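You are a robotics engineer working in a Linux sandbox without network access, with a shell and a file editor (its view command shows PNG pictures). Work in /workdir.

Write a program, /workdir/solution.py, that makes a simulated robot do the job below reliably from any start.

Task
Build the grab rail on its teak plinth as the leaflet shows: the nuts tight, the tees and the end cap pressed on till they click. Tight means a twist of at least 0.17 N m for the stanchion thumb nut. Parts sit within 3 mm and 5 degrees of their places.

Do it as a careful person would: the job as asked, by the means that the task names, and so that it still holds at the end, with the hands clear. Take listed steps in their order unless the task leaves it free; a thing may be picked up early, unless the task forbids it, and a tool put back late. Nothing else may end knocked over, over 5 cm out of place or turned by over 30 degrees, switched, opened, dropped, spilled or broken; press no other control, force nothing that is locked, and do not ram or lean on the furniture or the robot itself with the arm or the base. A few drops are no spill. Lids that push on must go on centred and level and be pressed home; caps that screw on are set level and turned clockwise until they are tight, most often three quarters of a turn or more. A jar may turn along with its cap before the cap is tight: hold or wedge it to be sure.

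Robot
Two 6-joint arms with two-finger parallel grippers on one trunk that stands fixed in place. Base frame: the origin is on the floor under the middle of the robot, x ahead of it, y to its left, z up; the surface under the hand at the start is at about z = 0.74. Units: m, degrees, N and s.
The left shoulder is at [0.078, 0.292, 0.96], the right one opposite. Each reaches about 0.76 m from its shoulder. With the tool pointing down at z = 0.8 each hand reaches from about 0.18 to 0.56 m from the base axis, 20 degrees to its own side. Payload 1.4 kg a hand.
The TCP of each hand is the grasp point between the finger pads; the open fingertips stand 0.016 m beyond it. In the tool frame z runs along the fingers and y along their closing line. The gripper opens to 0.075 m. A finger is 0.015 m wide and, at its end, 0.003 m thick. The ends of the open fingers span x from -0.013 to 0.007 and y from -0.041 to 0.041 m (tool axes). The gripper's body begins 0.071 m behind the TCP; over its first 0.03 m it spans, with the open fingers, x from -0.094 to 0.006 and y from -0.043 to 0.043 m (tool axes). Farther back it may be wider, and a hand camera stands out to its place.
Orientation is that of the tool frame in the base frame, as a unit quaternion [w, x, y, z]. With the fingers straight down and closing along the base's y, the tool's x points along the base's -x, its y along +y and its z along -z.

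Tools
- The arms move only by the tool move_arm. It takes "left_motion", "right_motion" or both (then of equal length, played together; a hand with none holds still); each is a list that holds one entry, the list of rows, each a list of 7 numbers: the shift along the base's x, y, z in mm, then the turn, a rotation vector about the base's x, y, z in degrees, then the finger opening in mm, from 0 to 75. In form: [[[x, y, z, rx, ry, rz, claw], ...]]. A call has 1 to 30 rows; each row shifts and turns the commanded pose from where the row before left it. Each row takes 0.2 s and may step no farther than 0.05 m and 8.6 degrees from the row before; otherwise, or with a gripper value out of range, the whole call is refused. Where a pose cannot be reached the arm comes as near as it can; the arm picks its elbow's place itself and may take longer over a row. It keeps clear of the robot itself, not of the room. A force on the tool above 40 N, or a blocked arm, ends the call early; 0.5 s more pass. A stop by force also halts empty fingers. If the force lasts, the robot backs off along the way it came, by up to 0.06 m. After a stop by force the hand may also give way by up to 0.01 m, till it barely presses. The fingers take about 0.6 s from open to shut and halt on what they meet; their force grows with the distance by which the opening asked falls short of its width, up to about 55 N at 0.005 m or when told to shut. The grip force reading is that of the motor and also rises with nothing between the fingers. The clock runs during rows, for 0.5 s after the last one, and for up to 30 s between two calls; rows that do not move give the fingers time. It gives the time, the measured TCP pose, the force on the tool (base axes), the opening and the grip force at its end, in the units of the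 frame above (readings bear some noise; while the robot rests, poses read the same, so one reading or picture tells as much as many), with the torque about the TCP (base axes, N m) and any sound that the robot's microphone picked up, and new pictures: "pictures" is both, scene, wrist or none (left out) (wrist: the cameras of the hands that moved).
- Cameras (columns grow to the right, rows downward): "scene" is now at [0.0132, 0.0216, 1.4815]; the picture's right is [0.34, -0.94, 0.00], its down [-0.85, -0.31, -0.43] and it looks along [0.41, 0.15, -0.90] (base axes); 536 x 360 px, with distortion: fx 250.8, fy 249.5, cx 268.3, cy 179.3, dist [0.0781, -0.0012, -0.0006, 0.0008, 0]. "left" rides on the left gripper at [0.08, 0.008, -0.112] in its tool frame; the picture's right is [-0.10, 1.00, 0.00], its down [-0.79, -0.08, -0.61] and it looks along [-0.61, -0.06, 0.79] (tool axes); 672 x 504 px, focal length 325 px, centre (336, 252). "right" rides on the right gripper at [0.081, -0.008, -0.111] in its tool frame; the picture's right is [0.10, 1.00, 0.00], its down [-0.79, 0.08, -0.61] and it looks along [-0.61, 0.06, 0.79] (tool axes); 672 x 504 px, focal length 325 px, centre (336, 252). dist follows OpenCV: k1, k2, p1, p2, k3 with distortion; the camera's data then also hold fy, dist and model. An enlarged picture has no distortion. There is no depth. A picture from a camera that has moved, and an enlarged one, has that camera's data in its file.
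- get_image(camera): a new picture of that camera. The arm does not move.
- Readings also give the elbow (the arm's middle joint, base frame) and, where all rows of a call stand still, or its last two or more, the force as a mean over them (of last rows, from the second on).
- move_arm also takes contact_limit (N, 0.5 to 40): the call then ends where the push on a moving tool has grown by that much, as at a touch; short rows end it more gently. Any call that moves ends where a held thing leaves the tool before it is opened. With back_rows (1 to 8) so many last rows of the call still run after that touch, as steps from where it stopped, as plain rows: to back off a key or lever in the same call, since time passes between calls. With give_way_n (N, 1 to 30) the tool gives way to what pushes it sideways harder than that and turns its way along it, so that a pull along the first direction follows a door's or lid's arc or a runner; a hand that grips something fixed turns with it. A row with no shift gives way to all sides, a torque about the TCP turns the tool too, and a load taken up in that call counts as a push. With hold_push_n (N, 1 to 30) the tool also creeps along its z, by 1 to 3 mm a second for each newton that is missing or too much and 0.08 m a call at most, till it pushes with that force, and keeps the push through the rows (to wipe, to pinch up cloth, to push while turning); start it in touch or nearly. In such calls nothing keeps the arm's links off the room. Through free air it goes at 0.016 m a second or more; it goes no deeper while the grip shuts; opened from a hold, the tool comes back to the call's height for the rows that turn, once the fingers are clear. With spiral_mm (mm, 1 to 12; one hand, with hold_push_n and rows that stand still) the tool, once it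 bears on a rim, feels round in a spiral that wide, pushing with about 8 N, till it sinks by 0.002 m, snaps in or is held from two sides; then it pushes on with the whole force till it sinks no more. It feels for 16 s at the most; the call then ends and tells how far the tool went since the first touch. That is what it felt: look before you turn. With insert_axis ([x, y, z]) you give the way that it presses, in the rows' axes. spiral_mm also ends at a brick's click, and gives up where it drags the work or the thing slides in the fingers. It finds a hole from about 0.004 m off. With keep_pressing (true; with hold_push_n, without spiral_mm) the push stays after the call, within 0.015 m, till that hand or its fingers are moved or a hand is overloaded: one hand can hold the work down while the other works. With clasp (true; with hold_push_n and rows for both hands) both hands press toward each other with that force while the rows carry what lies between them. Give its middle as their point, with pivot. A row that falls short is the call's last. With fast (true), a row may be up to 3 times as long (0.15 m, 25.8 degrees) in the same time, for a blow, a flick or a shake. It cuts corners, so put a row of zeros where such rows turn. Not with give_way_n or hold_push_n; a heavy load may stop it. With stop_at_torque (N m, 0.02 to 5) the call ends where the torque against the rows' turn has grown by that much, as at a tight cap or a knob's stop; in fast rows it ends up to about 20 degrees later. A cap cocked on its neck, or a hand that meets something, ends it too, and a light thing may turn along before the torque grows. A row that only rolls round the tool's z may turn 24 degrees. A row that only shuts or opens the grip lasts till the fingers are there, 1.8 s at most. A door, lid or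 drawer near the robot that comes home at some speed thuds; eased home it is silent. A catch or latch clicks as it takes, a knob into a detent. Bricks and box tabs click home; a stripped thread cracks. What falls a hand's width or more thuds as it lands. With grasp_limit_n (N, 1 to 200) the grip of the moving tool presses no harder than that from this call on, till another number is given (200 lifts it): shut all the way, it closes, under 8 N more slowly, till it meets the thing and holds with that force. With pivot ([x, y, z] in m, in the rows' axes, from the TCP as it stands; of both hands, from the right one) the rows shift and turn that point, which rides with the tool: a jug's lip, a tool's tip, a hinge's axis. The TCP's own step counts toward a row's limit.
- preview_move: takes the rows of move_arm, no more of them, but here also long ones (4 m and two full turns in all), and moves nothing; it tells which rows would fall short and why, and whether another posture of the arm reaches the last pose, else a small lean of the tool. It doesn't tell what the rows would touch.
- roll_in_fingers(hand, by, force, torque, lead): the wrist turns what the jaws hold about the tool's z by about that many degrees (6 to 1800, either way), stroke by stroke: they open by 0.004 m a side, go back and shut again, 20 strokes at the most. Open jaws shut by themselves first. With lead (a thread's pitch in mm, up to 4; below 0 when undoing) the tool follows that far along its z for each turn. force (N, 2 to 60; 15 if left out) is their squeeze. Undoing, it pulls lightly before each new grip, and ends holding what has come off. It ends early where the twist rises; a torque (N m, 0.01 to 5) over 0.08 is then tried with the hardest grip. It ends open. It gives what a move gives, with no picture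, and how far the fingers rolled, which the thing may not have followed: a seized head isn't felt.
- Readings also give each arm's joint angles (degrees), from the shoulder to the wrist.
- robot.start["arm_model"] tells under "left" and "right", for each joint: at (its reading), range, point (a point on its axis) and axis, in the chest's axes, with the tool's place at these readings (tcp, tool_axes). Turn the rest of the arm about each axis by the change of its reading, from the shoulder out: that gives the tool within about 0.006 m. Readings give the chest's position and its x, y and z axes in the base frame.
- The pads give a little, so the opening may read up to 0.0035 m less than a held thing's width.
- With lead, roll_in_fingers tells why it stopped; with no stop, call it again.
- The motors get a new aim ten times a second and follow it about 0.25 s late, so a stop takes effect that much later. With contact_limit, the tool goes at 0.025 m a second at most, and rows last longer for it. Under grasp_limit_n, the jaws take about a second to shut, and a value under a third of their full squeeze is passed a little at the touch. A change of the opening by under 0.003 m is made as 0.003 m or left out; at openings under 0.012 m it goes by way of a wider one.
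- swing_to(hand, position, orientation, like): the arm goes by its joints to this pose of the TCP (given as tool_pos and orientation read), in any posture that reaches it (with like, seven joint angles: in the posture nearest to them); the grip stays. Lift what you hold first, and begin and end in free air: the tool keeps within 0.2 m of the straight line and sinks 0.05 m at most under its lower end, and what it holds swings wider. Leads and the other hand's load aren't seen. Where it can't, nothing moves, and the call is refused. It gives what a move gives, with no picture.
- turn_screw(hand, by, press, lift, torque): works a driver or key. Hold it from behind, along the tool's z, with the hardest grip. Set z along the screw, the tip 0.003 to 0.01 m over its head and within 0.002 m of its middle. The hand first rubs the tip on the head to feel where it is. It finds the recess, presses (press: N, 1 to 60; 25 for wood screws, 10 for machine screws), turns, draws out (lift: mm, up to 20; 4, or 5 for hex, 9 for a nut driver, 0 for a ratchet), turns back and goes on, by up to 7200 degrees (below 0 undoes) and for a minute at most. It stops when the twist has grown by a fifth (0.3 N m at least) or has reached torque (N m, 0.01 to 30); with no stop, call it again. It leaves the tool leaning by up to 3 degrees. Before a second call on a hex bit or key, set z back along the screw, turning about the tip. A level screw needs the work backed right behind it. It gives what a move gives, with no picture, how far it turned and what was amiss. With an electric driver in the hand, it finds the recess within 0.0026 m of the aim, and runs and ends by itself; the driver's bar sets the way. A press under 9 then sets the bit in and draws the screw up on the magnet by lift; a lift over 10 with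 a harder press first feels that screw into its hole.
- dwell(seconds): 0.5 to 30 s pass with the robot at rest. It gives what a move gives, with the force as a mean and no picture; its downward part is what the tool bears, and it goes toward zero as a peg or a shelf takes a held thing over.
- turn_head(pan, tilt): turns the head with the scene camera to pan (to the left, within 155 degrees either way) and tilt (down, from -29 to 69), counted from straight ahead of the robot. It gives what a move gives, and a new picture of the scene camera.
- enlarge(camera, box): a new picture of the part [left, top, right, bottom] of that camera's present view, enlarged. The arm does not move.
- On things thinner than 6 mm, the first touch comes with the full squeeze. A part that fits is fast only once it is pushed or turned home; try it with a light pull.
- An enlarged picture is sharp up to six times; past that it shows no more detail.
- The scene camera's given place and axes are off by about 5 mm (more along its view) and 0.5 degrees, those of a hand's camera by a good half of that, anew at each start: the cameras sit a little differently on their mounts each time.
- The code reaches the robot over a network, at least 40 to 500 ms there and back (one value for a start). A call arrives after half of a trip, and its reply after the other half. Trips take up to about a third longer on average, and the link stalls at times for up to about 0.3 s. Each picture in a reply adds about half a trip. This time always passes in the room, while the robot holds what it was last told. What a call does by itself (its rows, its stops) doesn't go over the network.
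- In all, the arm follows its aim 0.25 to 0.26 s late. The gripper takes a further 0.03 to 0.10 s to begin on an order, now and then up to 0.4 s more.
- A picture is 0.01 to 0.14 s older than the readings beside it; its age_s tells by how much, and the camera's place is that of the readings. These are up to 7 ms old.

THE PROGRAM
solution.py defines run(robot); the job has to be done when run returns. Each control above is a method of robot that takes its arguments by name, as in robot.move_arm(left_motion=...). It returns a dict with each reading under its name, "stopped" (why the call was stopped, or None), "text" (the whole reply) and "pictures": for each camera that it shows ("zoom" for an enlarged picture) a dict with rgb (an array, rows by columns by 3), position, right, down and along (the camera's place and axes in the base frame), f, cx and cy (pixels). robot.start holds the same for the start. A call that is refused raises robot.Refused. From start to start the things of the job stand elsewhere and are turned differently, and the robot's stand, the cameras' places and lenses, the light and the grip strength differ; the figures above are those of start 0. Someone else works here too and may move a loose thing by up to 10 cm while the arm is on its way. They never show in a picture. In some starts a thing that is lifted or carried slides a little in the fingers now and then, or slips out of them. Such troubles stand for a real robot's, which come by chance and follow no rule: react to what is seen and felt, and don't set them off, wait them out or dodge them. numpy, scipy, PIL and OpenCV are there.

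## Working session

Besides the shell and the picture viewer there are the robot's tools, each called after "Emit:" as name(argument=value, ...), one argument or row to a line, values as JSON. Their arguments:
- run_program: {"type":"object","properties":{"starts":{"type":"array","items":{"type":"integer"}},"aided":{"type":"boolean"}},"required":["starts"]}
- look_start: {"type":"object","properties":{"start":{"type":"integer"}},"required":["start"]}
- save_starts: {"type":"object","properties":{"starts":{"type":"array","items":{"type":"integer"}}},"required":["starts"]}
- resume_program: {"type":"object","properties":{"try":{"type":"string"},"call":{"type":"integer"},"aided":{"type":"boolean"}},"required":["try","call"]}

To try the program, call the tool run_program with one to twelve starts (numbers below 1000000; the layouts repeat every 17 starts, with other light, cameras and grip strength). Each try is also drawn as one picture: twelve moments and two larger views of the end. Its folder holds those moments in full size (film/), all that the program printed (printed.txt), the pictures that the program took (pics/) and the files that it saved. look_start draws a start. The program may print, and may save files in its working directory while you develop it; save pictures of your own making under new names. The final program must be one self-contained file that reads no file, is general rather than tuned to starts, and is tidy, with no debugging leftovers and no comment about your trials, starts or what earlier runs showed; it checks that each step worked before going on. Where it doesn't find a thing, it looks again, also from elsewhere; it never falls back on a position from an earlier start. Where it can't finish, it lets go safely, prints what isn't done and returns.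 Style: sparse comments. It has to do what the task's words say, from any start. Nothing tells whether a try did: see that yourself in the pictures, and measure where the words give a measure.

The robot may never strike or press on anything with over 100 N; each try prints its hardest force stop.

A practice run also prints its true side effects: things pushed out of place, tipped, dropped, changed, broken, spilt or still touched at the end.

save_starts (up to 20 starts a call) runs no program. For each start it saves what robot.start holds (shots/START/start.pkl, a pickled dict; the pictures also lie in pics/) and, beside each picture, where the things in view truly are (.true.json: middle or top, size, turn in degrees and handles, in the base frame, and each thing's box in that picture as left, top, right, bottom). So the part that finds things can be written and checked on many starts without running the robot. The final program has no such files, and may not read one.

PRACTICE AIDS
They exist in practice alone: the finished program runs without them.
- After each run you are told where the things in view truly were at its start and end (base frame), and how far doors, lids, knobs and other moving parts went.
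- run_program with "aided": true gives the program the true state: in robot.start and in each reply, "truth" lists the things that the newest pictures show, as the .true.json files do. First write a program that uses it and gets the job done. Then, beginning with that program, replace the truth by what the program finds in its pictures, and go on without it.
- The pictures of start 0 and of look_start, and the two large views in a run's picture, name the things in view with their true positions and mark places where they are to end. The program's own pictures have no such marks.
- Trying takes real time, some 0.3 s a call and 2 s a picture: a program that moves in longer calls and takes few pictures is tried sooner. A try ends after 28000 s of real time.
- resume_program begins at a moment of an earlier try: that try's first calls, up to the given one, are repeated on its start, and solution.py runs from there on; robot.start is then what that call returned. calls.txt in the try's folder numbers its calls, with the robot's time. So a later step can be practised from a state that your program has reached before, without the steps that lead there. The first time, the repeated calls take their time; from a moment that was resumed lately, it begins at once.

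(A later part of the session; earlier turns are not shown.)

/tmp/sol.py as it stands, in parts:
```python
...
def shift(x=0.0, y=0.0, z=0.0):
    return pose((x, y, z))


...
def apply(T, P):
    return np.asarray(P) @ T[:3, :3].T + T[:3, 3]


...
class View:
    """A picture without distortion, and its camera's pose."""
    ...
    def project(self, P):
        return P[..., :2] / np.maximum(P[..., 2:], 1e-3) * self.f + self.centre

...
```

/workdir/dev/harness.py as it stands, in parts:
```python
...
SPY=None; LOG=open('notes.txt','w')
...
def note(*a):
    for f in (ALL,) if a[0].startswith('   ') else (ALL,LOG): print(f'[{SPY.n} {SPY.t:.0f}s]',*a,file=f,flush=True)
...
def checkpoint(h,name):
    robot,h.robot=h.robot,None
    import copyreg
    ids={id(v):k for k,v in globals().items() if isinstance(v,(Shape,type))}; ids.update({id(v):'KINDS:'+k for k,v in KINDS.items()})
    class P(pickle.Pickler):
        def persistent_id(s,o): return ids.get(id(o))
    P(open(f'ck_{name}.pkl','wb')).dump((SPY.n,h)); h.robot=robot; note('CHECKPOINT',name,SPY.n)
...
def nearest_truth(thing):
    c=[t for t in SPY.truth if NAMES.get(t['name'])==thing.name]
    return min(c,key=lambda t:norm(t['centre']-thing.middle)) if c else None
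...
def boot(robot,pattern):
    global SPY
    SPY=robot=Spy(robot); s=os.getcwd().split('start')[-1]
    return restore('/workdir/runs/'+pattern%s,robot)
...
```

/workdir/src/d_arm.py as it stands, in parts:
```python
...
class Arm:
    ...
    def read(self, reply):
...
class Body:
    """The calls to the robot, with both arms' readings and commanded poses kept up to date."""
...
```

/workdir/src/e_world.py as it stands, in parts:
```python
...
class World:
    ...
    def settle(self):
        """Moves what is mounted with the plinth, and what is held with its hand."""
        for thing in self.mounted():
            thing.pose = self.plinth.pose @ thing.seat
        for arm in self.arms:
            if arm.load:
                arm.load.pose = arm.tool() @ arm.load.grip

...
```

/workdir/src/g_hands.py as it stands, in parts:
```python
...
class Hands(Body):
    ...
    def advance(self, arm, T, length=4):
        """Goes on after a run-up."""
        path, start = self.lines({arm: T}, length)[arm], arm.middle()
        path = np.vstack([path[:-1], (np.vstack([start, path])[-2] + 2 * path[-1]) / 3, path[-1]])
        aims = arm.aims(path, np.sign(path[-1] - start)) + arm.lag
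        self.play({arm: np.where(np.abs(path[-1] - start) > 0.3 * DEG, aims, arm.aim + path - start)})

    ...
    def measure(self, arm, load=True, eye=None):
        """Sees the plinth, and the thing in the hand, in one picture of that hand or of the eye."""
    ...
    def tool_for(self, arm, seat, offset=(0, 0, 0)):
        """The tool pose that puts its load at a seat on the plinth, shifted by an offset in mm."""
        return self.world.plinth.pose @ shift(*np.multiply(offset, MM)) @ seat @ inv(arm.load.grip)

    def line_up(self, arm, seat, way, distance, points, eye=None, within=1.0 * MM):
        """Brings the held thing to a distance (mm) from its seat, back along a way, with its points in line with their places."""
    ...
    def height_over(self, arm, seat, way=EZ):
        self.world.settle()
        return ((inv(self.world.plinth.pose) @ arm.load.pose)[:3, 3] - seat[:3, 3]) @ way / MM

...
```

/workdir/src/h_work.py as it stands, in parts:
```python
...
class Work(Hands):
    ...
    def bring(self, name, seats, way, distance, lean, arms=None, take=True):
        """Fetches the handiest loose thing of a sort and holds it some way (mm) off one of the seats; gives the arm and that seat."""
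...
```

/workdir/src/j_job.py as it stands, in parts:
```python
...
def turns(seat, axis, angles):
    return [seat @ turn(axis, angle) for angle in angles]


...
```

```bash
cd /workdir && cat dev/harness.py dev/off.py dev/sub.py dev/n.sh dev/t.sh; nproc; free -g
```

```text
# dev only: loaded after the sources; truth-based survey, notes, fit pictures, checkpoints
import pickle,os,time,json
from PIL import Image
np.set_printoptions(precision=1,suppress=True,linewidth=200)
NAMES={'teak plinth':'plinth','stanchion pad':'pad','rail stanchion':'stanchion','stanchion thumb nut':'nut','tee fitting':'tee','rail end cap':'cap','leather grip':'grip','grab rail tube':'tube','tube rest':'rest','grab rail leaflet':'leaflet'}
def truth_pose(t):
    n=NAMES[t['name']]; c=np.array(t['centre']); sh=KINDS[n].shape
    if n in('tube','grip'): R=turn(EZ,t['yaw']+180)
    elif n=='tee' and t['tilt']>45: R=turn(EZ,t['yaw']-90)@turn(EY,90)
    else: R=turn(EZ,wrap(t['yaw']+90,180))
    return pose(c-R[:3,:3]@sh.middle,R[:3,:3])
class Spy:
    def __init__(s,r): s.r=r; s.start=r.start; s.Refused=r.Refused; s.n=0; s.t=0; s.truth=[]; s.texts=[]
    def __getattr__(s,k):
        f=getattr(s.r,k)
        def g(**a):
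            r=f(**a); s.n+=1; s.t=r.get('time',s.t); s.truth=r.get('truth',s.truth); s.last=r
            extra=[l for l in r['text'].split('\n') if l and not l.startswith(('time','left','right','chest','head','picture','stops so far','hardest press'))]
            if extra and k not in('get_image','enlarge'): note('REPLY',k,' | '.join(extra)[:300])
            return r
        return g
SPY=None; LOG=open('notes.txt','w')
ALL=open('all.txt','w')
def note(*a):
    for f in (ALL,) if a[0].startswith('   ') else (ALL,LOG): print(f'[{SPY.n} {SPY.t:.0f}s]',*a,file=f,flush=True)
_Fit=Fit; os.makedirs('fits',exist_ok=True); _last=[None,None,0]
class Fit(_Fit):
    def __init__(s,view,frame,parts,spread,reaches,blockers=()):
        super().__init__(view,frame,parts,spread,reaches,blockers)
        if _last[0] is not view: _last[0]=view; _last[1]=view.rgb.astype(np.uint8).copy(); _last[2]=SPY.n
        uv=view.project(apply(s.seen,s.points)); e=s.errors(s.x)
        for p,ee,ww in zip(uv,e,s.weight):
            cv2.circle(_last[1],tuple((p*16).astype(int)),16,(0,255,0) if ww>.3 and abs(ee)<2*s.scale else (255,0,255),-1,cv2.LINE_AA,4)
        Image.fromarray(_last[1]).save(f'fits/{_last[2]:04d}.jpg',quality=88)
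        name=[k.name for k in KINDS.values() if k.shape is parts[0][0]]
        note('   fit',*name,'share %.2f n %.0f'%(s.share,s.count),s.x[:3]/MM,s.x[3:]/DEG)
def truth_survey(h):
    r=h.robot.turn_head(pan=5,tilt=58); T={}
    for t in h.robot.start.get('truth',[])+r['truth']: T[t['name'],tuple(np.round(t['centre'],2))]=t
    h.world.things=[Thing(NAMES[t['name']],truth_pose(t)) for t in T.values() if t['name'] in NAMES]
    for t in T.values():
        if t['name'].startswith(('teal','blue')):
            c=np.array(t['centre'])[:2]-(.085*t['name'].startswith('blue'),0); h.world.corner=c-(.07,-.813)
            h.world.clutter=[Shape([Solid(box((c[0]/MM-35,c[0]/MM+205),(c[1]/MM-88,c[1]/MM+88),(740,778)))])]
    if not h.world.all('rest'): h.world.things.append(Thing('rest',h.world.all('grip')[0].pose@shift(-.029,0,-.029)))
    if not h.world.all('leaflet'): h.world.things.append(Thing('leaflet',h.world.all('rest')[0].pose@shift(.2,.04,0)))
    note('things',[t.name for t in h.world.things],h.world.corner*1e3)
    h.sight.calibrator.forget_place(h.world.plinth.pose,8,1)
def checkpoint(h,name):
    robot,h.robot=h.robot,None
    import copyreg
    ids={id(v):k for k,v in globals().items() if isinstance(v,(Shape,type))}; ids.update({id(v):'KINDS:'+k for k,v in KINDS.items()})
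    class P(pickle.Pickler):
        def persistent_id(s,o): return ids.get(id(o))
    P(open(f'ck_{name}.pkl','wb')).dump((SPY.n,h)); h.robot=robot; note('CHECKPOINT',name,SPY.n)
def restore(path,robot):
    class U(pickle.Unpickler):
        def persistent_load(s,k): return KINDS[k[6:]] if k.startswith('KINDS:') else globals()[k]
    n,h=U(open(path,'rb')).load(); h.robot=robot; robot.n=n; return h
def nearest_truth(thing):
    c=[t for t in SPY.truth if NAMES.get(t['name'])==thing.name]
    return min(c,key=lambda t:norm(t['centre']-thing.middle)) if c else None
_measure=Hands.measure
def _m(h,arm,*a,**k):
    v=_measure(h,arm,*a,**k); P=nearest_truth(h.world.plinth)
    if P:
        ep=h.world.plinth.middle-P['centre']; t=arm.load and nearest_truth(arm.load)
        if t: e=arm.load.middle-t['centre']; note('   TRUTH',arm.name,arm.load.name,'rel',(e-ep)/MM,'plinth',ep/MM,'yaw %.0f'%heading(-arm.tool()[:3,0]))
    return v
Hands.measure=_m
def nut_truth(n):
    t=nearest_truth(n); return t and ('%.1f'%((t['centre'][2]-TABLE)/MM),t['yaw'])
def resurvey(h):
    for a in h.arms: h.park(a)
    r=h.robot.turn_head(pan=5,tilt=58); w=h.world; keep=[t for t in w.things if t.seat is not None or t.name=='plinth']
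    new=[Thing(NAMES[t['name']],truth_pose(t)) for t in r['truth'] if t['name'] in NAMES]
    new=[t for t in new if not any(k.name==t.name and norm(k.middle-t.middle)<(.2 if t.name=='plinth' else .015) for k in keep)]
    for n in('rest','leaflet'):
        if not any(t.name==n for t in new): new+=w.all(n)
    w.things=keep+new; note('things',[t.name for t in new])
LAG=open('lag.txt','w')
def lag_log(arm,k): print(arm.name[0],arm.load.name if arm.load else '-',arm.run_ups,*np.round(np.r_[arm.q/DEG,arm.sides,(arm.aim-arm.q)/DEG],3),file=LAG,flush=True)
def boot(robot,pattern):
    global SPY
    SPY=robot=Spy(robot); s=os.getcwd().split('start')[-1]
    return restore('/workdir/runs/'+pattern%s,robot)
def rel_truth(h,thing):
    t=nearest_truth(thing); P=nearest_truth(h.world.plinth)
    return t and P and ((np.array(t['centre'])-P['centre'])/MM,t['yaw'],t.get('tilt'))
_restore=restore
def restore(path,robot):
    h=_restore(path,robot)
    for a in h.arms: a.__dict__.setdefault('busy',False)
    for t in h.world.all('tee'):
        if t.seat is not None: t.seat[2,3]=RAIL_HEIGHT*MM
    return h

_restore2=restore
def restore(path,robot):
    h=_restore2(path,robot); h.sight.__dict__.setdefault('sights',[EX,EZ]); [a.__dict__.setdefault('weight',0.) for a in h.arms]; return h

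def staged(h,steps):
    try:
        for name,f in steps: f(); checkpoint(h,name)
    except BaseException:
        checkpoint(h,'fail'); raise

import traceback
def note_trouble(h,step,e):
    tb=traceback.extract_tb(e.__traceback__)
    note('TROUBLE',step.__name__,type(e).__name__,e,'@','>'.join(f.name for f in tb[1:]), tb[-1].lineno if not isinstance(e,Failed) else '')
_restore3=restore
def restore(path,robot):
    h=_restore3(path,robot); [a.__dict__.setdefault('way_out',EZ) for a in h.arms]
    for t in h.world.things: t.kind=KINDS[t.name]; t.shape=t.kind.shape
    return h
# offline world from a saved start
exec(open('/workdir/dev/v.py').read())
sys.path.insert(0,'/workdir/dev'); from lay import things as lay_things
_h=open('/workdir/dev/harness.py').read(); exec(_h[_h.index('NAMES='):_h.index('class Spy')])
def note(*a): pass
def lag_log(*a): pass
class Dummy:
    def __init__(s,st): s.start=st
def offline(s):
    st=pickle.load(open(f'/workdir/shots/{s}/start.pkl','rb')); h=Hands(Dummy(st))
    T={}
    for k in (s,s+17):
        for t in lay_things(k): T[t['name'],tuple(np.round(t['centre'],2))]=t
    h.world.things=[Thing(NAMES[t['name']],truth_pose(t)) for t in T.values() if t['name'] in NAMES]
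    for t in T.values():
        if t['name'].startswith(('teal','blue')):
            c=np.array(t['centre'])[:2]-(.085*t['name'].startswith('blue'),0); h.world.corner=c-(.07,-.813)
            h.world.clutter=[Shape([Solid(box((c[0]/MM-35,c[0]/MM+205),(c[1]/MM-88,c[1]/MM+88),(740,778)))])]
    if not h.world.all('rest'): h.world.things.append(Thing('rest',h.world.all('grip')[0].pose@shift(-.029,0,-.029)))
    if not h.world.all('leaflet'): h.world.things.append(Thing('leaflet',h.world.all('rest')[0].pose@shift(.2,.04,0)))
    for a in h.arms: a.q=PARK.copy(); a.aim=PARK.copy(); a.width=75
    return h
def mount(h,names):
    for name,z in (('pad',23),('stanchion',31),('tee',RAIL_HEIGHT)):
        if name in names:
            h.world.things=[t for t in h.world.things if t.name!=name]
            for side in SIDES:
                t=Thing(name,FLAT); t.seat=shift(0,side*.1,z*MM); h.world.things.append(t)
    h.world.settle()
def load(path):
    class U(pickle.Unpickler):
        def persistent_load(s,k): return KINDS[k[6:]] if k.startswith('KINDS:') else globals()[k]
    return U(open('/workdir/runs/'+path,'rb')).load()[1]
def built(s,names=('pad','stanchion','tee')):
    h=offline(s); h.__class__=Job; w=h.world
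    if w.plinth.pose[0,3]<.29:
        dx=min(.298,w.all('rest')[0].pose[0,3]-.052-.072+.03)-w.plinth.pose[0,3]; w.plinth.pose=pose((w.plinth.pose[0,3]+dx,w.plinth.pose[1,3],TABLE))
        for n in('rest','tube','grip'): w.all(n)[0].pose[0,3]+=.02
    w.all('leaflet')[0].pose=pose((w.corner[0]+.47,w.plinth.pose[1,3]+.0,TABLE))
    w.things=[t for t in w.things if t.name!='nut']
    mount(h,names); return h
def replay(h,run,pic):
    """Puts the arm where a saved picture was taken; gives its view."""
    j=json.load(open(f'/workdir/runs/{run}/pics/{pic}.json')); j['rgb']=np.array(Image.open(f'/workdir/runs/{run}/pics/{pic}.png').convert('RGB')); v=View(j)
    a=h.left if 'left' in pic else h.right; c=a.calibration; a.calibration=c*0; a.q=a.solve(v.pose@inv(a.mount)); a.calibration=c; a.motion=np.zeros(6); v.pose=a.camera(); return a,v
def pic_of(run,call):
    calls=[l.split() for l in open(f'/workdir/runs/{run}/calls.txt')]; calls=[int(c[0]) for c in calls if len(c)>3 and c[3] in('get_image','enlarge','turn_head')]
    files=sorted((f.split('/')[-1][:-4] for f in glob.glob(f'/workdir/runs/{run}/pics/*.png')),key=lambda f:int(f.split('_')[0]))
    return files[len(files)-len(calls)+calls.index(call)]
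def view_of(run,call):
    pic=pic_of(run,call); j=json.load(open(f'/workdir/runs/{run}/pics/{pic}.json')); j['rgb']=np.array(Image.open(f'/workdir/runs/{run}/pics/{pic}.png').convert('RGB')); return View(j)
def crop(v,box,s,fits=()):
    im=cv2.resize(v.rgb.astype(np.uint8)[box[1]:box[3],box[0]:box[2]],None,fx=s,fy=s,interpolation=cv2.INTER_CUBIC)
    for fit in fits:
        uv=v.project(apply(fit.seen,fit.points)); e=fit.errors(fit.x)
        for p,ee,ww in zip(uv,e,fit.weight):
            cv2.circle(im,tuple((((p-box[:2]+.5)*s-.5)*16).astype(int)),28,(0,255,0) if ww>.3 and abs(ee)<2*fit.scale else (255,0,255),-1,cv2.LINE_AA,4)
    return im
def sub(f,a,b,n=1):
    s=open('/workdir/src/'+f).read(); assert s.count(a)>=1,(f,a); assert n!=1 or s.count(a)==1,(f,a,s.count(a)); open('/workdir/src/'+f,'w').write(s.replace(a,b))
#!/bin/bash
# compact notes: dev/n.sh RUN [from] [to]
sed -E 's/ ?\|? ?hardest press of base[^|]*//; s/ ?\|? ?stops so far[^|]*//; s/; the commanded pose[^@]*//' /workdir/runs/$1/notes.txt | grep -vE 'REPLY [a-z_]+ *$|\] stroke ' | awk -v a=${2:-0} -v b=${3:-99999} '{n=substr($1,2)+0; if(n>=a&&n<=b) print}' | cut -c1-${W:-200}
#!/bin/bash
# troubles only
for r in "$@"; do echo "== $r"; W=${W:-210} /workdir/dev/n.sh $r | grep -E 'TROUBLE|REPLY|RESULT' | grep -vE 'torque grew|heard: snap$'; done
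2
               total        used        free      shared  buff/cache   available
Mem:               3           0           3           0           0           3
Swap:              0           0           0
```

```bash
cd /workdir && dev/t.sh 052_start7; W=170 dev/n.sh 052_start7 262 700 | head -150
```

```text
== 052_start7
[331 608s] TROUBLE fasten Failed the nut does not go on @ fasten>set_nut>enter 
[344 627s] REPLY move_arm stopped in row 8 (right hand): the force on the tool changed by as much as was asked
[415 736s] TROUBLE fasten Failed the nut does not go on @ fasten>set_nut>enter 
[428 758s] REPLY move_arm stopped in row 10 (right hand): the force on the tool changed by as much as was asked
[501 868s] TROUBLE fasten Failed the nut does not go on @ fasten>set_nut>enter 
[514 888s] REPLY move_arm stopped in row 11 (right hand): the force on the tool changed by as much as was asked
[584 997s] TROUBLE fasten Failed the nut does not go on @ fasten>set_nut>enter 
[597 1018s] REPLY move_arm stopped in row 10 (right hand): the force on the tool changed by as much as was asked
[670 1191s] TROUBLE fasten Failed no way to take the nut to its place @ fasten>set_nut>bring>fetch>plan 
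[681 1200s] TROUBLE fasten Missing the plinth is not to be seen @ recover>recover>survey>__init__>find_plinth 
[690 1206s] TROUBLE fasten Missing the plinth is not to be seen @ recover>recover>survey>__init__>find_plinth 
[699 1211s] TROUBLE fasten Missing the plinth is not to be seen @ recover>recover>survey>__init__>find_plinth 
[708 1217s] TROUBLE fasten Missing the plinth is not to be seen @ recover>recover>survey>__init__>find_plinth 
[717 1222s] TROUBLE fasten Missing the plinth is not to be seen @ recover>recover>survey>__init__>find_plinth 
[262 503s] nut seat [-49.8 100.1  34.9]
[262 503s] CHECKPOINT 8 262
[271 522s] pick nut [ 0.4  0.9 -0.1] [ 3.  -1.7  0.9] [  2.3  44.5  94.   38.3  85.4 -46.1]
[277 529s] line_up 0 [-2.1 -1.7  7.3] [ 0.5 -0.3  0.4]
[279 531s] line_up 1 [-1.6 -1.8  5.7] [ 0.5 -0.5  0.1]
[281 534s] line_up 2 [-1.  -1.   6.9] [ 0.2 -0.4  0.2]
[283 536s] ENTRY nut 5.0 3.0 [3.3 0.1 3.6]
[285 542s] WIGGLE 3.0 [-9.6 -4.6  1.3]
[289 546s] line_up 0 [-1.5 -2.4  5. ] [ 0.6 -0.4  0.5]
[291 548s] line_up 1 [-2.6 -0.9  8.7] [-0.2 -0.4 -0.1]
[293 551s] line_up 2 [-1.1  0.9  9.9] [-0.2 -0.2 -0.2]
[295 553s] ENTRY nut 5.0 8.6 [-2.5 -1.   3.8]
[297 560s] WIGGLE 8.7 [-6.8 -3.8  3.9]
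[301 563s] line_up 0 [-0.8 -2.   7.7] [ 0.2 -0.7  0.3]
[303 566s] line_up 1 [-2.  -2.6  6. ] [ 0.3 -0.4  0. ]
[305 568s] line_up 2 [ 0.8 -0.1  9.1] [-0.   0.4  0.1]
[307 570s] ENTRY nut 5.0 9.0 [6.2 2.7 6.4]
[309 577s] WIGGLE 9.0 [-6.  -2.6  3.8]
[313 580s] line_up 0 [-1.1 -1.5  8.4] [ 0.  -0.4  0.3]
[315 583s] line_up 1 [0.2 0.5 8.8] [0.1 0.2 0.3]
[317 585s] ENTRY nut 5.0 8.8 [-6.3 -3.8  5.7]
[319 592s] WIGGLE 8.8 [-1.8  0.1  3.3]
[323 595s] line_up 0 [-1.3 -1.5  7.8] [ 0.3 -0.6  0.2]
[325 598s] line_up 1 [ 0.2 -0.4  8.8] [ 0.1 -0.5 -0.1]
[327 600s] ENTRY nut 5.0 8.7 [5.6 1.6 6. ]
[329 606s] WIGGLE 8.8 [-6.  -2.2  3.3]
[331 608s] TROUBLE fasten Failed the nut does not go on @ fasten>set_nut>enter 
[341 615s] survey [('plinth', 435, 23, 766), ('leaflet', 847, 106, 873), ('tube', 573, 31, 763), ('grip', 632, 22, 769), ('rest', 603, 23, 756), ('nut', 771, -198, 747), 
[344 627s] REPLY move_arm stopped in row 8 (right hand): the force on the tool changed by as much as was asked
[355 635s] survey [('plinth', 435, 23, 766), ('leaflet', 847, 106, 873), ('tube', 573, 31, 763), ('grip', 632, 22, 769), ('rest', 604, 23, 756), ('nut', 771, -198, 747), 
[363 654s] pick nut [0.4 1.7 0.5] [1.5 0.1 0.8] [ 11.8  36.3 111.   32.7  89.1  -6.7]
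[369 662s] line_up 0 [-1.4  1.3  9.7] [-0.5 -0.1 -0.2]
[371 665s] line_up 1 [-1.5 -1.1  8.9] [ 0.1  0.  -0. ]
[373 668s] line_up 2 [-1.  -0.2  8.6] [0.1 0.4 0. ]
[375 670s] ENTRY nut 5.0 7.3 [1.6 1.1 4.3]
[377 677s] WIGGLE 7.2 [-5.4 -3.3  2.1]
[381 681s] line_up 0 [-0.4 -0.9 10.4] [0.1 0.1 0. ]
[383 683s] ENTRY nut 5.0 7.2 [3.6 1.9 4.3]
[385 690s] WIGGLE 7.1 [-4.3 -0.9  1.5]
[389 694s] line_up 0 [-0.5 -0.4 10.8] [-0.3  0.   0.1]
[391 696s] ENTRY nut 5.0 7.3 [2.8 1.2 7. ]
[393 703s] WIGGLE 6.2 [-8.3 -4.8  3.2]
[397 707s] line_up 0 [-1.7 -2.7  9. ] [-0.1 -0.3  0.2]
[399 710s] line_up 1 [-1.  -0.8  8.1] [-0.2  0.3 -0.1]
[401 712s] ENTRY nut 5.0 7.7 [-4.8 -3.   3.8]
[403 719s] WIGGLE 7.8 [-6.5 -3.5  2.9]
[407 723s] line_up 0 [-1.3 -0.3  9.9] [-0.3  0.  -0. ]
[409 726s] line_up 1 [-0.8  0.2  9.1] [0.2 0.3 0.1]
[411 728s] ENTRY nut 5.0 7.3 [4.7 2.8 5.1]
[413 735s] WIGGLE 7.3 [-8.8 -4.4  2.7]
[415 736s] TROUBLE fasten Failed the nut does not go on @ fasten>set_nut>enter 
[425 745s] survey [('plinth', 435, 23, 766), ('leaflet', 847, 106, 873), ('tube', 573, 31, 763), ('grip', 632, 22, 769), ('rest', 604, 23, 756), ('nut', 771, -198, 747), 
[428 758s] REPLY move_arm stopped in row 10 (right hand): the force on the tool changed by as much as was asked
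[439 766s] survey [('plinth', 435, 23, 766), ('leaflet', 847, 106, 873), ('tube', 573, 31, 763), ('grip', 632, 22, 769), ('rest', 604, 23, 755), ('nut', 771, -198, 747), 
[447 784s] pick nut [-0.6  1.4  0.5] [ 0.4 -0.8  0.9] [  9.8  36.9 110.4  32.8  89.    1.4]
[453 792s] line_up 0 [-1.   0.6  9.9] [-0.4  0.4 -0.2]
[455 794s] line_up 1 [-0.1  0.2  9.4] [-0.2  0.3  0.2]
[457 796s] ENTRY nut 5.0 7.1 [4.  3.3 5.5]
[459 803s] WIGGLE 7.1 [-6.3 -3.   2.6]
[463 807s] line_up 0 [-0.2 -2.6 11. ] [0.2 0.  0.1]
[465 810s] line_up 1 [-1.5 -0.4  9. ] [0.2 0.4 0.2]
[467 813s] line_up 2 [-1.   0.2  8.8] [-0.3  0.3  0.2]
[469 815s] ENTRY nut 5.0 8.7 [-3.2 -2.2  2.8]
[471 821s] WIGGLE 8.7 [-4.8 -3.6  2.2]
[475 826s] line_up 0 [ 0.5 -1.7  9.6] [-0.2  0.3  0.5]
[477 828s] line_up 1 [-1.3  0.1  9.2] [-0.1 -0.  -0.2]
[479 830s] ENTRY nut 5.0 9.0 [3.4 3.5 5.6]
[481 837s] WIGGLE 8.9 [-6.6 -3.3  3. ]
[485 841s] line_up 0 [-0.7 -1.1 10.6] [-0.3  0.3  0.2]
[487 844s] line_up 1 [-1.2 -0.3  9.1] [0.  0.1 0. ]
[489 846s] ENTRY nut 5.0 8.7 [1.8 1.9 4.9]
[491 853s] WIGGLE 8.7 [-6.4 -2.5  2.4]
[495 857s] line_up 0 [-0.1 -1.  11.5] [0.1 0.2 0.1]
[497 859s] ENTRY nut 5.0 8.7 [1.1 0.8 4.9]
[499 866s] WIGGLE 8.8 [-9.7 -4.6  2.6]
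[501 868s] TROUBLE fasten Failed the nut does not go on @ fasten>set_nut>enter 
[511 876s] survey [('plinth', 435, 23, 766), ('leaflet', 847, 106, 873), ('tube', 573, 31, 763), ('grip', 632, 22, 769), ('rest', 604, 23, 756), ('nut', 771, -198, 747), 
[514 888s] REPLY move_arm stopped in row 11 (right hand): the force on the tool changed by as much as was asked
[525 896s] survey [('plinth', 435, 23, 766), ('leaflet', 847, 106, 873), ('tube', 573, 31, 763), ('grip', 632, 22, 769), ('rest', 604, 23, 755), ('nut', 771, -198, 747), 
[533 915s] pick nut [ 0.3  2.2 -0.5] [-2.5 -1.6  2.5] [  9.6  37.1 110.   33.1  89.    0.9]
[534 917s] pick again [1.5 0.  0.1] [ 0.9 -0.2  1. ]
[540 925s] line_up 0 [-1.2 -3.4 10.9] [-0.2  0.2  0. ]
[542 928s] line_up 1 [ 0.2 -0.  10.1] [-0.4  0.   0.1]
[544 930s] ENTRY nut 5.0 8.8 [1.8 0.1 6.1]
[546 937s] WIGGLE 8.9 [-5.9 -2.5  2.7]
[550 942s] line_up 0 [ 0.5  1.5 12.9] [-0.3  0.4  0.1]
[552 944s] line_up 1 [-1.1 -0.5  8.9] [-0.1  0.4 -0.2]
[554 946s] ENTRY nut 5.0 8.9 [ 1.1 -1.5  3.5]
[556 953s] WIGGLE 8.9 [-6.4 -2.7  3.2]
[560 957s] line_up 0 [-0.6  0.2 11.7] [-0.4  0.3 -0.1]
[562 960s] ENTRY nut 5.0 10.1 [ 1.  -0.5  5.1]
[564 967s] WIGGLE 10.2 [-8.2 -4.2  3.2]
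[568 971s] line_up 0 [-0.3 -0.7 10. ] [-0.1  0.3  0.2]
[570 973s] ENTRY nut 5.0 9.4 [-1.7 -1.3  3.8]
[572 980s] WIGGLE 9.4 [-7.6 -2.3  2.5]
[576 984s] line_up 0 [-1.4 -2.8 10. ] [ 0.3 -0.1  0. ]
[578 987s] line_up 1 [0.6 0.6 9.4] [0.1 0.7 0.1]
[580 989s] ENTRY nut 5.0 9.4 [-4.6 -2.7  4.2]
[582 996s] WIGGLE 9.4 [-5.9 -2.7  2.4]
[584 997s] TROUBLE fasten Failed the nut does not go on @ fasten>set_nut>enter 
[594 1005s] survey [('plinth', 435, 23, 766), ('leaflet', 847, 106, 873), ('tube', 573, 31, 763), ('grip', 632, 22, 769), ('rest', 604, 23, 756), ('nut', 771, -198, 747),
[597 1018s] REPLY move_arm stopped in row 10 (right hand): the force on the tool changed by as much as was asked
[608 1026s] survey [('plinth', 435, 23, 766), ('leaflet', 847, 106, 873), ('tube', 573, 31, 763), ('grip', 632, 20, 769), ('rest', 604, 23, 756), ('nut', 771, -198, 747),
[615 1042s] pick nut [0.5 1.5 1.1] [ 0.9 -0.7  2.1] [ 10.6  31.8 117.1  26.2  89.    1.9]
[621 1049s] line_up 0 [ 0.1 -0.1  9.6] [ 0.  -0.1 -0.2]
[623 1051s] ENTRY nut 5.0 2.4 [2.3 0.8 5.5]
[625 1058s] WIGGLE 2.4 [-4.7 -2.   2. ]
[628 1060s] LEFT nut [ 0.4 -0.4  0.4  0.1 -0.1  0. ]
[628 1060s] window right 0 105 -33
[665 1186s] REPLY move_arm stopped in row 20 (right hand): the torque grew by the amount asked
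[670 1191s] nut seat [  49.9 -100.3   34.3]
[670 1191s] CHECKPOINT 9 670
[670 1191s] TROUBLE fasten Failed no way to take the nut to its place @ fasten>set_nut>bring>fetch>plan 
[681 1200s] TROUBLE fasten Missing the plinth is not to be seen @ recover>recover>survey>__init__>find_plinth 
[690 1206s] TROUBLE fasten Missing the plinth is not to be seen @ recover>recover>survey>__init__>find_plinth 
[699 1211s] TROUBLE fasten Missing the plinth is not to be seen @ recover>recover>survey>__init__>find_plinth 
```

```bash
cd /workdir && grep -E 'TRUTH.*nut|pick nut|ENTRY nut|fit nut' runs/052_start7/all.txt | awk '{n=substr($1,2)+0; if(n>=262&&n<=376) print}' | cut -c1-150 | head -90
```

```text
[262 503s]    fit nut share 0.81 n 54 [ 0.3  0.1 -0.1] [0.1 0.2 0. ]
[262 503s]    fit nut share 0.30 n 20 [ 0.2  0.2 -0.3] [-0.  0. -0.]
[262 503s]    fit nut share 0.29 n 19 [ 0.2  0.2 -0.7] [ 0.  0. -0.]
[265 512s]    fit nut share 0.92 n 59 [-0.1 -0.8  0.2] [-0.  0.  0.]
[265 512s]    fit nut share 0.15 n 10 [-1.4 -0.   0. ] [ 0. -0.  0.]
[267 515s]    fit nut share 0.88 n 57 [ 0.  -0.   0.5] [ 0. -0.  0.]
[267 515s]    fit nut share 0.88 n 57 [ 0.  -0.   0.5] [ 0. -0.  0.]
[269 518s]    fit nut share 0.92 n 70 [ 0.3 -0.7  1. ] [ 0. -0.  0.]
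[269 518s]    fit nut share 0.92 n 70 [-0.7 -0.7  1. ] [ 0. -0.  0.]
[271 522s] pick nut [ 0.4  0.9 -0.1] [ 3.  -1.7  0.9] [  2.3  44.5  94.   38.3  85.4 -46.1]
[275 526s]    fit nut share 0.87 n 50 [-0.  -0.3  0.2] [ 0.1 -0.2 -0. ]
[275 526s]    TRUTH right nut rel [ 0.9 -0.7  0. ] plinth [-5.2  0.2  2. ] yaw 24
[277 529s]    fit nut share 0.83 n 48 [ 0.6 -0.1 -0.5] [ 0.  -0.2 -0. ]
[277 529s]    TRUTH right nut rel [ 0.1 -1.   0.9] plinth [-5.7  1.1  2. ] yaw 23
[279 531s]    fit nut share 0.86 n 51 [ 0.  -0.  -0.1] [ 0. -0.  0.]
[279 531s]    TRUTH right nut rel [ 0.7 -1.2  0.2] plinth [-6.1  1.1  2.2] yaw 24
[281 534s]    fit nut share 0.88 n 51 [-0. -0. -0.] [ 0.   0.1 -0. ]
[281 534s]    TRUTH right nut rel [ 0.2 -1.5  0.4] plinth [-6.1  1.   1.9] yaw 24
[283 536s]    TRUTH right nut rel [ 0.2 -1.6  0.4] plinth [-5.9  1.2  2.3] yaw 24
[283 536s] ENTRY nut 5.0 3.0 [3.3 0.1 3.6]
[285 542s]    TRUTH right nut rel [-0.  -1.8  0.2] plinth [-5.5  0.7  2.2] yaw 24
[287 543s]    fit nut share 0.88 n 52 [ 0.5  0.2 -0.2] [ 0.  -0.3 -0. ]
[287 543s]    TRUTH right nut rel [ 1.1 -1.   0.2] plinth [-6.7  0.   3.9] yaw 24
[289 546s]    fit nut share 0.80 n 48 [-0.  -0.1 -0. ] [ 0. -0.  0.]
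[289 546s]    fit nut share 0.36 n 21 [-0.9  0.6 -1.4] [-0.   0.3  0. ]
[289 546s]    fit nut share 0.71 n 40 [ 1.8  0.2 -0.6] [-0.  -1.4 -0. ]
[289 546s]    fit nut share 0.52 n 29 [-0.8  0.5 -0.9] [ 0.   0.2 -0. ]
[289 546s]    fit nut share 0.80 n 48 [ 0.1 -0.1 -0.2] [ 0.  -0.1  0. ]
[289 546s]    fit nut share 0.74 n 42 [-1.3  0.  -3.1] [-0.  -0.6  0. ]
[289 546s]    fit nut share 0.71 n 39 [-3.6  0.3 -4.9] [-0.  -1.7  0. ]
[289 546s]    fit nut share 0.87 n 53 [-3.5 -0.4 -1.8] [-0.  -0.6  0. ]
[289 546s]    fit nut share 0.18 n 12 [ 0.1 -0.4 -0.1] [-0.  -0.2  0. ]
[289 546s]    fit nut share 0.18 n 13 [2.3 0.8 1.3] [-0. -0.  0.]
[289 546s]    TRUTH right nut rel [-0.2 -1.7  0.5] plinth [-6.1  0.9  2.1] yaw 23
[291 548s]    fit nut share 0.87 n 52 [ 0.3 -0.3 -0.4] [-0.  -0.3 -0. ]
[291 548s]    TRUTH right nut rel [-0.2 -2.3  1.2] plinth [-6.   0.9  2.3] yaw 24
[293 551s]    fit nut share 0.87 n 52 [-0.1  0.2  0.1] [-0.  -0.2 -0. ]
[293 551s]    TRUTH right nut rel [-0.4 -1.6  1.4] plinth [-6.1  0.9  2.2] yaw 24
[295 553s]    TRUTH right nut rel [ 0.2 -1.1  1.2] plinth [-5.9  0.5  2. ] yaw 24
[295 553s] ENTRY nut 5.0 8.6 [-2.5 -1.   3.8]
[297 560s]    TRUTH right nut rel [-0.  -1.3  1. ] plinth [-5.1 -0.5  2.1] yaw 23
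[299 561s]    fit nut share 0.86 n 52 [ 0.1 -0.1 -0.1] [ 0.  -0.2 -0. ]
[299 561s]    TRUTH right nut rel [-0.5 -1.9  1.4] plinth [-4.8 -0.5  2.9] yaw 23
[301 563s]    fit nut share 0.87 n 52 [ 0.1  0.1 -0.1] [ 0. -0. -0.]
[301 563s]    TRUTH right nut rel [-0.6 -1.5  1.2] plinth [-6.2  0.9  2.3] yaw 23
[303 566s]    fit nut share 0.85 n 51 [ 0.5 -0.1 -0.4] [-0.  -0.2  0. ]
[303 566s]    TRUTH right nut rel [-0.8 -2.   1.4] plinth [-6.   1.   2.4] yaw 24
[305 568s]    fit nut share 0.87 n 52 [-0.2  0.2  0.1] [ 0.1 -0.1  0. ]
[305 568s]    TRUTH right nut rel [-0.9 -1.9  1.6] plinth [-6.   0.6  2.4] yaw 24
[307 570s]    TRUTH right nut rel [-1.  -1.8  1.5] plinth [-6.   0.9  2. ] yaw 24
[307 570s] ENTRY nut 5.0 9.0 [6.2 2.7 6.4]
[309 577s]    TRUTH right nut rel [-0.9 -1.6  1.3] plinth [-6.3  0.6  2.2] yaw 24
[311 578s]    fit nut share 0.81 n 48 [-0.1 -0.1  0. ] [ 0. -0.  0.]
[311 578s]    TRUTH right nut rel [-0.4 -2.2  1.9] plinth [-5.6  0.6  3.7] yaw 24
[313 580s]    fit nut share 0.88 n 53 [ 0.1 -0.1 -0.1] [-0.  -0.1 -0. ]
[313 580s]    TRUTH right nut rel [-0.9 -2.   1.9] plinth [-6.1  0.6  2.4] yaw 23
[315 583s]    fit nut share 0.84 n 51 [-0.2  0.1  0.2] [-0.  -0.1  0. ]
[315 583s]    TRUTH right nut rel [-0.3 -2.1  1.4] plinth [-6.3  0.7  2.4] yaw 24
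[317 585s]    TRUTH right nut rel [-0.4 -2.1  1.4] plinth [-6.2  0.5  1.7] yaw 24
[317 585s] ENTRY nut 5.0 8.8 [-6.3 -3.8  5.7]
[319 592s]    TRUTH right nut rel [-0.4 -2.1  0.9] plinth [-5.8  0.1  2.6] yaw 24
[321 593s]    fit nut share 0.87 n 52 [-0.   0.1 -0. ] [ 0.  -0.1 -0. ]
[321 593s]    TRUTH right nut rel [-0.1 -1.3  0.9] plinth [-5.7  0.4  3.9] yaw 24
[323 595s]    fit nut share 0.87 n 52 [-0.1 -0.1  0. ] [-0.  0. -0.]
[323 595s]    TRUTH right nut rel [ 0.1 -2.   1.4] plinth [-6.3  0.8  2.3] yaw 24
[325 598s]    fit nut share 0.88 n 53 [-0.1  0.   0.1] [-0.   0.1 -0. ]
[325 598s]    TRUTH right nut rel [-0.4 -2.   1.3] plinth [-6.4  0.7  2.6] yaw 24
[327 600s]    TRUTH right nut rel [-0.4 -1.8  1.4] plinth [-7.1  2.2  1.7] yaw 24
[327 600s] ENTRY nut 5.0 8.7 [5.6 1.6 6. ]
[329 606s]    TRUTH right nut rel [-0.5 -1.7  1. ] plinth [-6.4  0.7  2.2] yaw 24
[331 608s]    fit nut share 0.83 n 50 [0.1 0.1 0. ] [ 0.  -0.1  0. ]
[331 608s]    TRUTH right nut rel [-0.1 -1.4  0.9] plinth [-6.2  0.7  3.3] yaw 24
[342 615s]    fit nut share 0.81 n 48 [-0.5 -0.1  0.4] [ 0.   0.3 -0. ]
[357 645s]    fit nut share 0.91 n 60 [ 0.2 -0.7  0.6] [ 0. -0.  0.]
[357 645s]    fit nut share 0.14 n 9 [ 0.8 -1.   0. ] [ 0. -0.  0.]
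[359 647s]    fit nut share 0.86 n 56 [ 0.7 -0.2 -0.5] [ 0.  0. -0.]
[359 647s]    fit nut share 0.86 n 56 [-0.3 -0.2 -0.5] [ 0.  0. -0.]
[361 650s]    fit nut share 0.92 n 69 [ 0.2  0.2 -1. ] [0. 0. 0.]
[361 650s]    fit nut share 0.92 n 69 [ 1.2 -0.8 -1. ] [0. 0. 0.]
[363 654s] pick nut [0.4 1.7 0.5] [1.5 0.1 0.8] [ 11.8  36.3 111.   32.7  89.1  -6.7]
[367 660s]    fit nut share 0.81 n 47 [-0.5 -0.2  0.3] [0.  0.2 0. ]
[367 660s]    TRUTH right nut rel [ 2.8 -1.3 -1.4] plinth [-7.6  0.9  3.4] yaw 94
[369 662s]    fit nut share 0.72 n 42 [ 0.2  0.2 -0.2] [0. 0. 0.]
[369 662s]    fit nut share 0.36 n 20 [-1.1  0.4 -0. ] [ 0.  -0.2 -0. ]
[369 662s]    fit nut share 0.55 n 31 [1.2 0.1 0. ] [-0.1 -0.3 -0. ]
[369 662s]    fit nut share 0.50 n 28 [-0.9  0.2 -2.2] [-0.1 -0.6  0. ]
[369 662s]    fit nut share 0.79 n 46 [ 0.3  0.2 -0.4] [0.  0.4 0. ]
[369 662s]    fit nut share 0.70 n 41 [-1.7  0.1 -2.8] [-0.  -0.1 -0. ]
[369 662s]    fit nut share 0.53 n 30 [-4.6  0.1 -3.9] [-0.  -0.5 -0. ]
[369 662s]    fit nut share 0.66 n 40 [-3.3 -0.3 -2.2] [-0. -0.  0.]
```

```bash
cd /workdir && for r in 049_start8 050_start8 051_start5 052_start5 052_start7; do echo == $r; grep -E 'TRUTH.*nut|pick nut|ENTRY nut' runs/$r/all.txt | cut -c1-110 | awk '/pick/{print; n=0} /TRUTH/{l=$0} /ENTRY/{n++; if(n<=1){print l; print}}' | head -24; done
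```

```text
== 049_start8
[136 227s] pick nut [-0.3 -1.3 -0. ] [-0.2 -0.1  1.1] [-0.1 65.1 54.4 58.4 91.  10.4]
[147 243s]    TRUTH left nut rel [ 0.2  0.1 -1.4] plinth [ 7.4 -3.3  2.1] yaw -30
[147 243s] ENTRY nut 5.0 1.5 [1.9 0.3 4.5]
[202 398s] pick nut [ 1.  -3.   2.3] [0.5 1.4 1.4] [ 14.7  60.6  64.1  57.8  89.4 -65. ]
[216 418s]    TRUTH left nut rel [-0.4  2.1 -1.1] plinth [ 5.8 -4.1  2.2] yaw -1
[216 418s] ENTRY nut 5.0 1.3 [0.9 0.  5.1]
[298 600s] pick nut [ 0.   0.9 -0.4] [ 1.7 -0.4  0.9] [11.5 47.8 89.  38.9 91.9  1.5]
[311 616s]    TRUTH right nut rel [-0.9 -0.7 -3.5] plinth [ 5.9 -3.6  2. ] yaw 49
[311 616s] ENTRY nut 5.0 2.3 [-0.2 -1.2  2.7]
[365 769s] pick nut [-0.7  1.3  0.2] [ 1.1 -0.5  2.1] [17.7 52.5 79.7 43.6 91.8  7.4]
[376 785s]    TRUTH right nut rel [-2.1  1.  -3.3] plinth [ 5.2 -5.4  2.2] yaw 69
[376 785s] ENTRY nut 5.0 -0.8 [ 0.6 -1.6  2.8]
== 050_start8
== 051_start5
== 052_start5
[137 211s] pick nut [-0.9 -2.   0.1] [-6.3 -1.9  0.1] [-15.7  66.6  52.9  38.9  89.   -4. ]
[148 224s]    TRUTH left nut rel [-1.   0.1 -2.6] plinth [10.4 -2.5  1.8] yaw -12
[148 224s] ENTRY nut 5.0 0.1 [-0.9  0.3  4.3]
[217 396s] pick nut [-2.9 -2.5 -0.3] [-5.9 -1.5  1. ] [-8.9 76.7 34.1 43.5 91.6  2.2]
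[232 420s] pick nut [-0.5 -1.6  0.7] [0.4 0.4 2.1] [-12.3  47.9  90.   46.5  91.2   8.8]
[240 430s]    TRUTH left nut rel [-0.4  1.6 -3.4] plinth [10.3 -2.9  2.9] yaw -2
[240 430s] ENTRY nut 5.0 -0.9 [2.2 0.2 4. ]
[294 568s] pick nut [-0.  -3.3  1.2] [-2.5 -0.1  0.5] [ 7.1 68.6 47.4 50.5 93.   4.6]
[331 626s] pick nut [-0.6  0.6 -0.2] [-3.3  5.6  0.5] [56.1 70.6 43.2 60.3 91.6  7. ]
[343 640s]    TRUTH left nut rel [ 2.1 -0.5 -3.2] plinth [ 9.1 -1.9  1.5] yaw -32
[343 640s] ENTRY nut 5.0 1.5 [ 5.2 -2.9  2.3]
[406 799s] pick nut [-0.3  2.3  0.3] [-7.4 -3.3  0.4] [23.8 71.6 44.4 35.4 92.7  1.3]
[420 820s] pick nut [-0.8  0.9  0.4] [-9.1 -6.   0.6] [28.5 75.4 33.3 58.2 90.8 -3.6]
[432 835s]    TRUTH right nut rel [-0.  -0.2 -1.4] plinth [ 8.5 -0.4  1.7] yaw 67
[432 835s] ENTRY nut 5.0 1.0 [-0.9 -2.4  3.8]
== 052_start7
[139 214s] pick nut [2.7 2.6 0.5] [-7.3  1.3  0.6] [ 4.7 67.9 49.7 33.7 91.9  0.1]
[150 228s]    TRUTH left nut rel [-1.8  1.5 -2.7] plinth [-4.  -0.   1.9] yaw -26
[150 228s] ENTRY nut 5.0 -0.1 [0.7 0.1 3.5]
[208 370s] pick nut [ 1.6 -2.8  4. ] [5.2 1.1 0.9] [ 0.5 71.3 43.  61.7 85.5 95.6]
[217 384s]    TRUTH left nut rel [-1.7  0.3 -3.8] plinth [-6.3  0.6  2.3] yaw -6
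[217 384s] ENTRY nut 5.0 -1.2 [1.4 0.2 2.7]
[271 522s] pick nut [ 0.4  0.9 -0.1] [ 3.  -1.7  0.9] [  2.3  44.5  94.   38.3  85.4 -46.1]
[283 536s]    TRUTH right nut rel [ 0.2 -1.6  0.4] plinth [-5.9  1.2  2.3] yaw 24
[283 536s] ENTRY nut 5.0 3.0 [3.3 0.1 3.6]
[363 654s] pick nut [0.4 1.7 0.5] [1.5 0.1 0.8] [ 11.8  36.3 111.   32.7  89.1  -6.7]
[375 670s]    TRUTH right nut rel [ 2.5 -2.1 -0.4] plinth [-6.4  0.4  3. ] yaw 94
[375 670s] ENTRY nut 5.0 7.3 [1.6 1.1 4.3]
[447 784s] pick nut [-0.6  1.4  0.5] [ 0.4 -0.8  0.9] [  9.8  36.9 110.4  32.8  89.    1.4]
[457 796s]    TRUTH right nut rel [ 2.7 -2.4 -0.6] plinth [-6.4  0.4  2.5] yaw 84
[457 796s] ENTRY nut 5.0 7.1 [4.  3.3 5.5]
[533 915s] pick nut [ 0.3  2.2 -0.5] [-2.5 -1.6  2.5] [  9.6  37.1 110.   33.1  89.    0.9]
[544 930s]    TRUTH right nut rel [ 3.1 -3.5  1.2] plinth [-6.2  0.4  2.4] yaw 84
[544 930s] ENTRY nut 5.0 8.8 [1.8 0.1 6.1]
[615 1042s] pick nut [0.5 1.5 1.1] [ 0.9 -0.7  2.1] [ 10.6  31.8 117.1  26.2  89.    1.9]
[623 1051s]    TRUTH right nut rel [ 0.7 -1.3 -0. ] plinth [-5.3  0.4  1.7] yaw 24
[623 1051s] ENTRY nut 5.0 2.4 [2.3 0.8 5.5]grep: runs/051_start5/all.txt: No such file or directory
```

```bash
cd /workdir && cat > solution.py <<'EOF'
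import glob,traceback
for _f in sorted(glob.glob('/workdir/src/*.py'))+['/workdir/dev/harness.py']: exec(compile(open(_f).read(),_f,'exec'))
REC=[]
_look=Body.look
def look(h,arm):
    v=_look(h,arm)
    t=arm.load or getattr(h,'target',None)
    if t is not None:
        h.world.settle()
        uv=v.project(apply(inv(v.pose),t.middle)); 
        zs=[]
        for k in (4,):
            half=v.size/k/2; c=np.clip(uv,half,v.size-half)
            z=View(h.robot.enlarge(camera=arm.name,box=[*map(int,c-half),*map(int,c+half)])['pictures']['zoom']); z.pose=v.pose; z.rgb=z.rgb.astype(np.uint8); zs.append(z)
        checkpoint(h,'z%d'%SPY.n)
        pickle.dump((arm.name,t.pose,vars(v),[vars(z) for z in zs],nearest_truth(t),nearest_truth(h.world.plinth)),open('z%d.pkl'%SPY.n,'wb'))
        for z in zs: z.rgb=z.rgb.astype(np.float32)
    return v
Body.look=look
_app=Hands.approach
def app(h,arm,thing,grasp):
    h.target=thing; return _app(h,arm,thing,grasp)
Hands.approach=app
def run(robot):
    h=boot(robot,'052_start%s/ck_8.pkl')
    stud=box((50, -50), (100, -100), (0,))[[0, 2, 1, 3]][2]
    drop = STUD_TOP - NUT_START
    arm, seat = h.bring('nut', turns(shift(*stud[:2], NUT_START * MM), EZ, range(0, 360, 20)), EZ, drop + 20, 26)
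    h.measure(arm)
    h.line_up(arm, seat, EZ, drop + 4, np.zeros((1,3)))
    h.advance(arm, h.tool_for(arm, seat, EZ * -2), 2.5)
    h.measure(arm, load=False)
    note('ENTRY',h.height_over(arm,seat))
EOF
```

```text
(no output)
```

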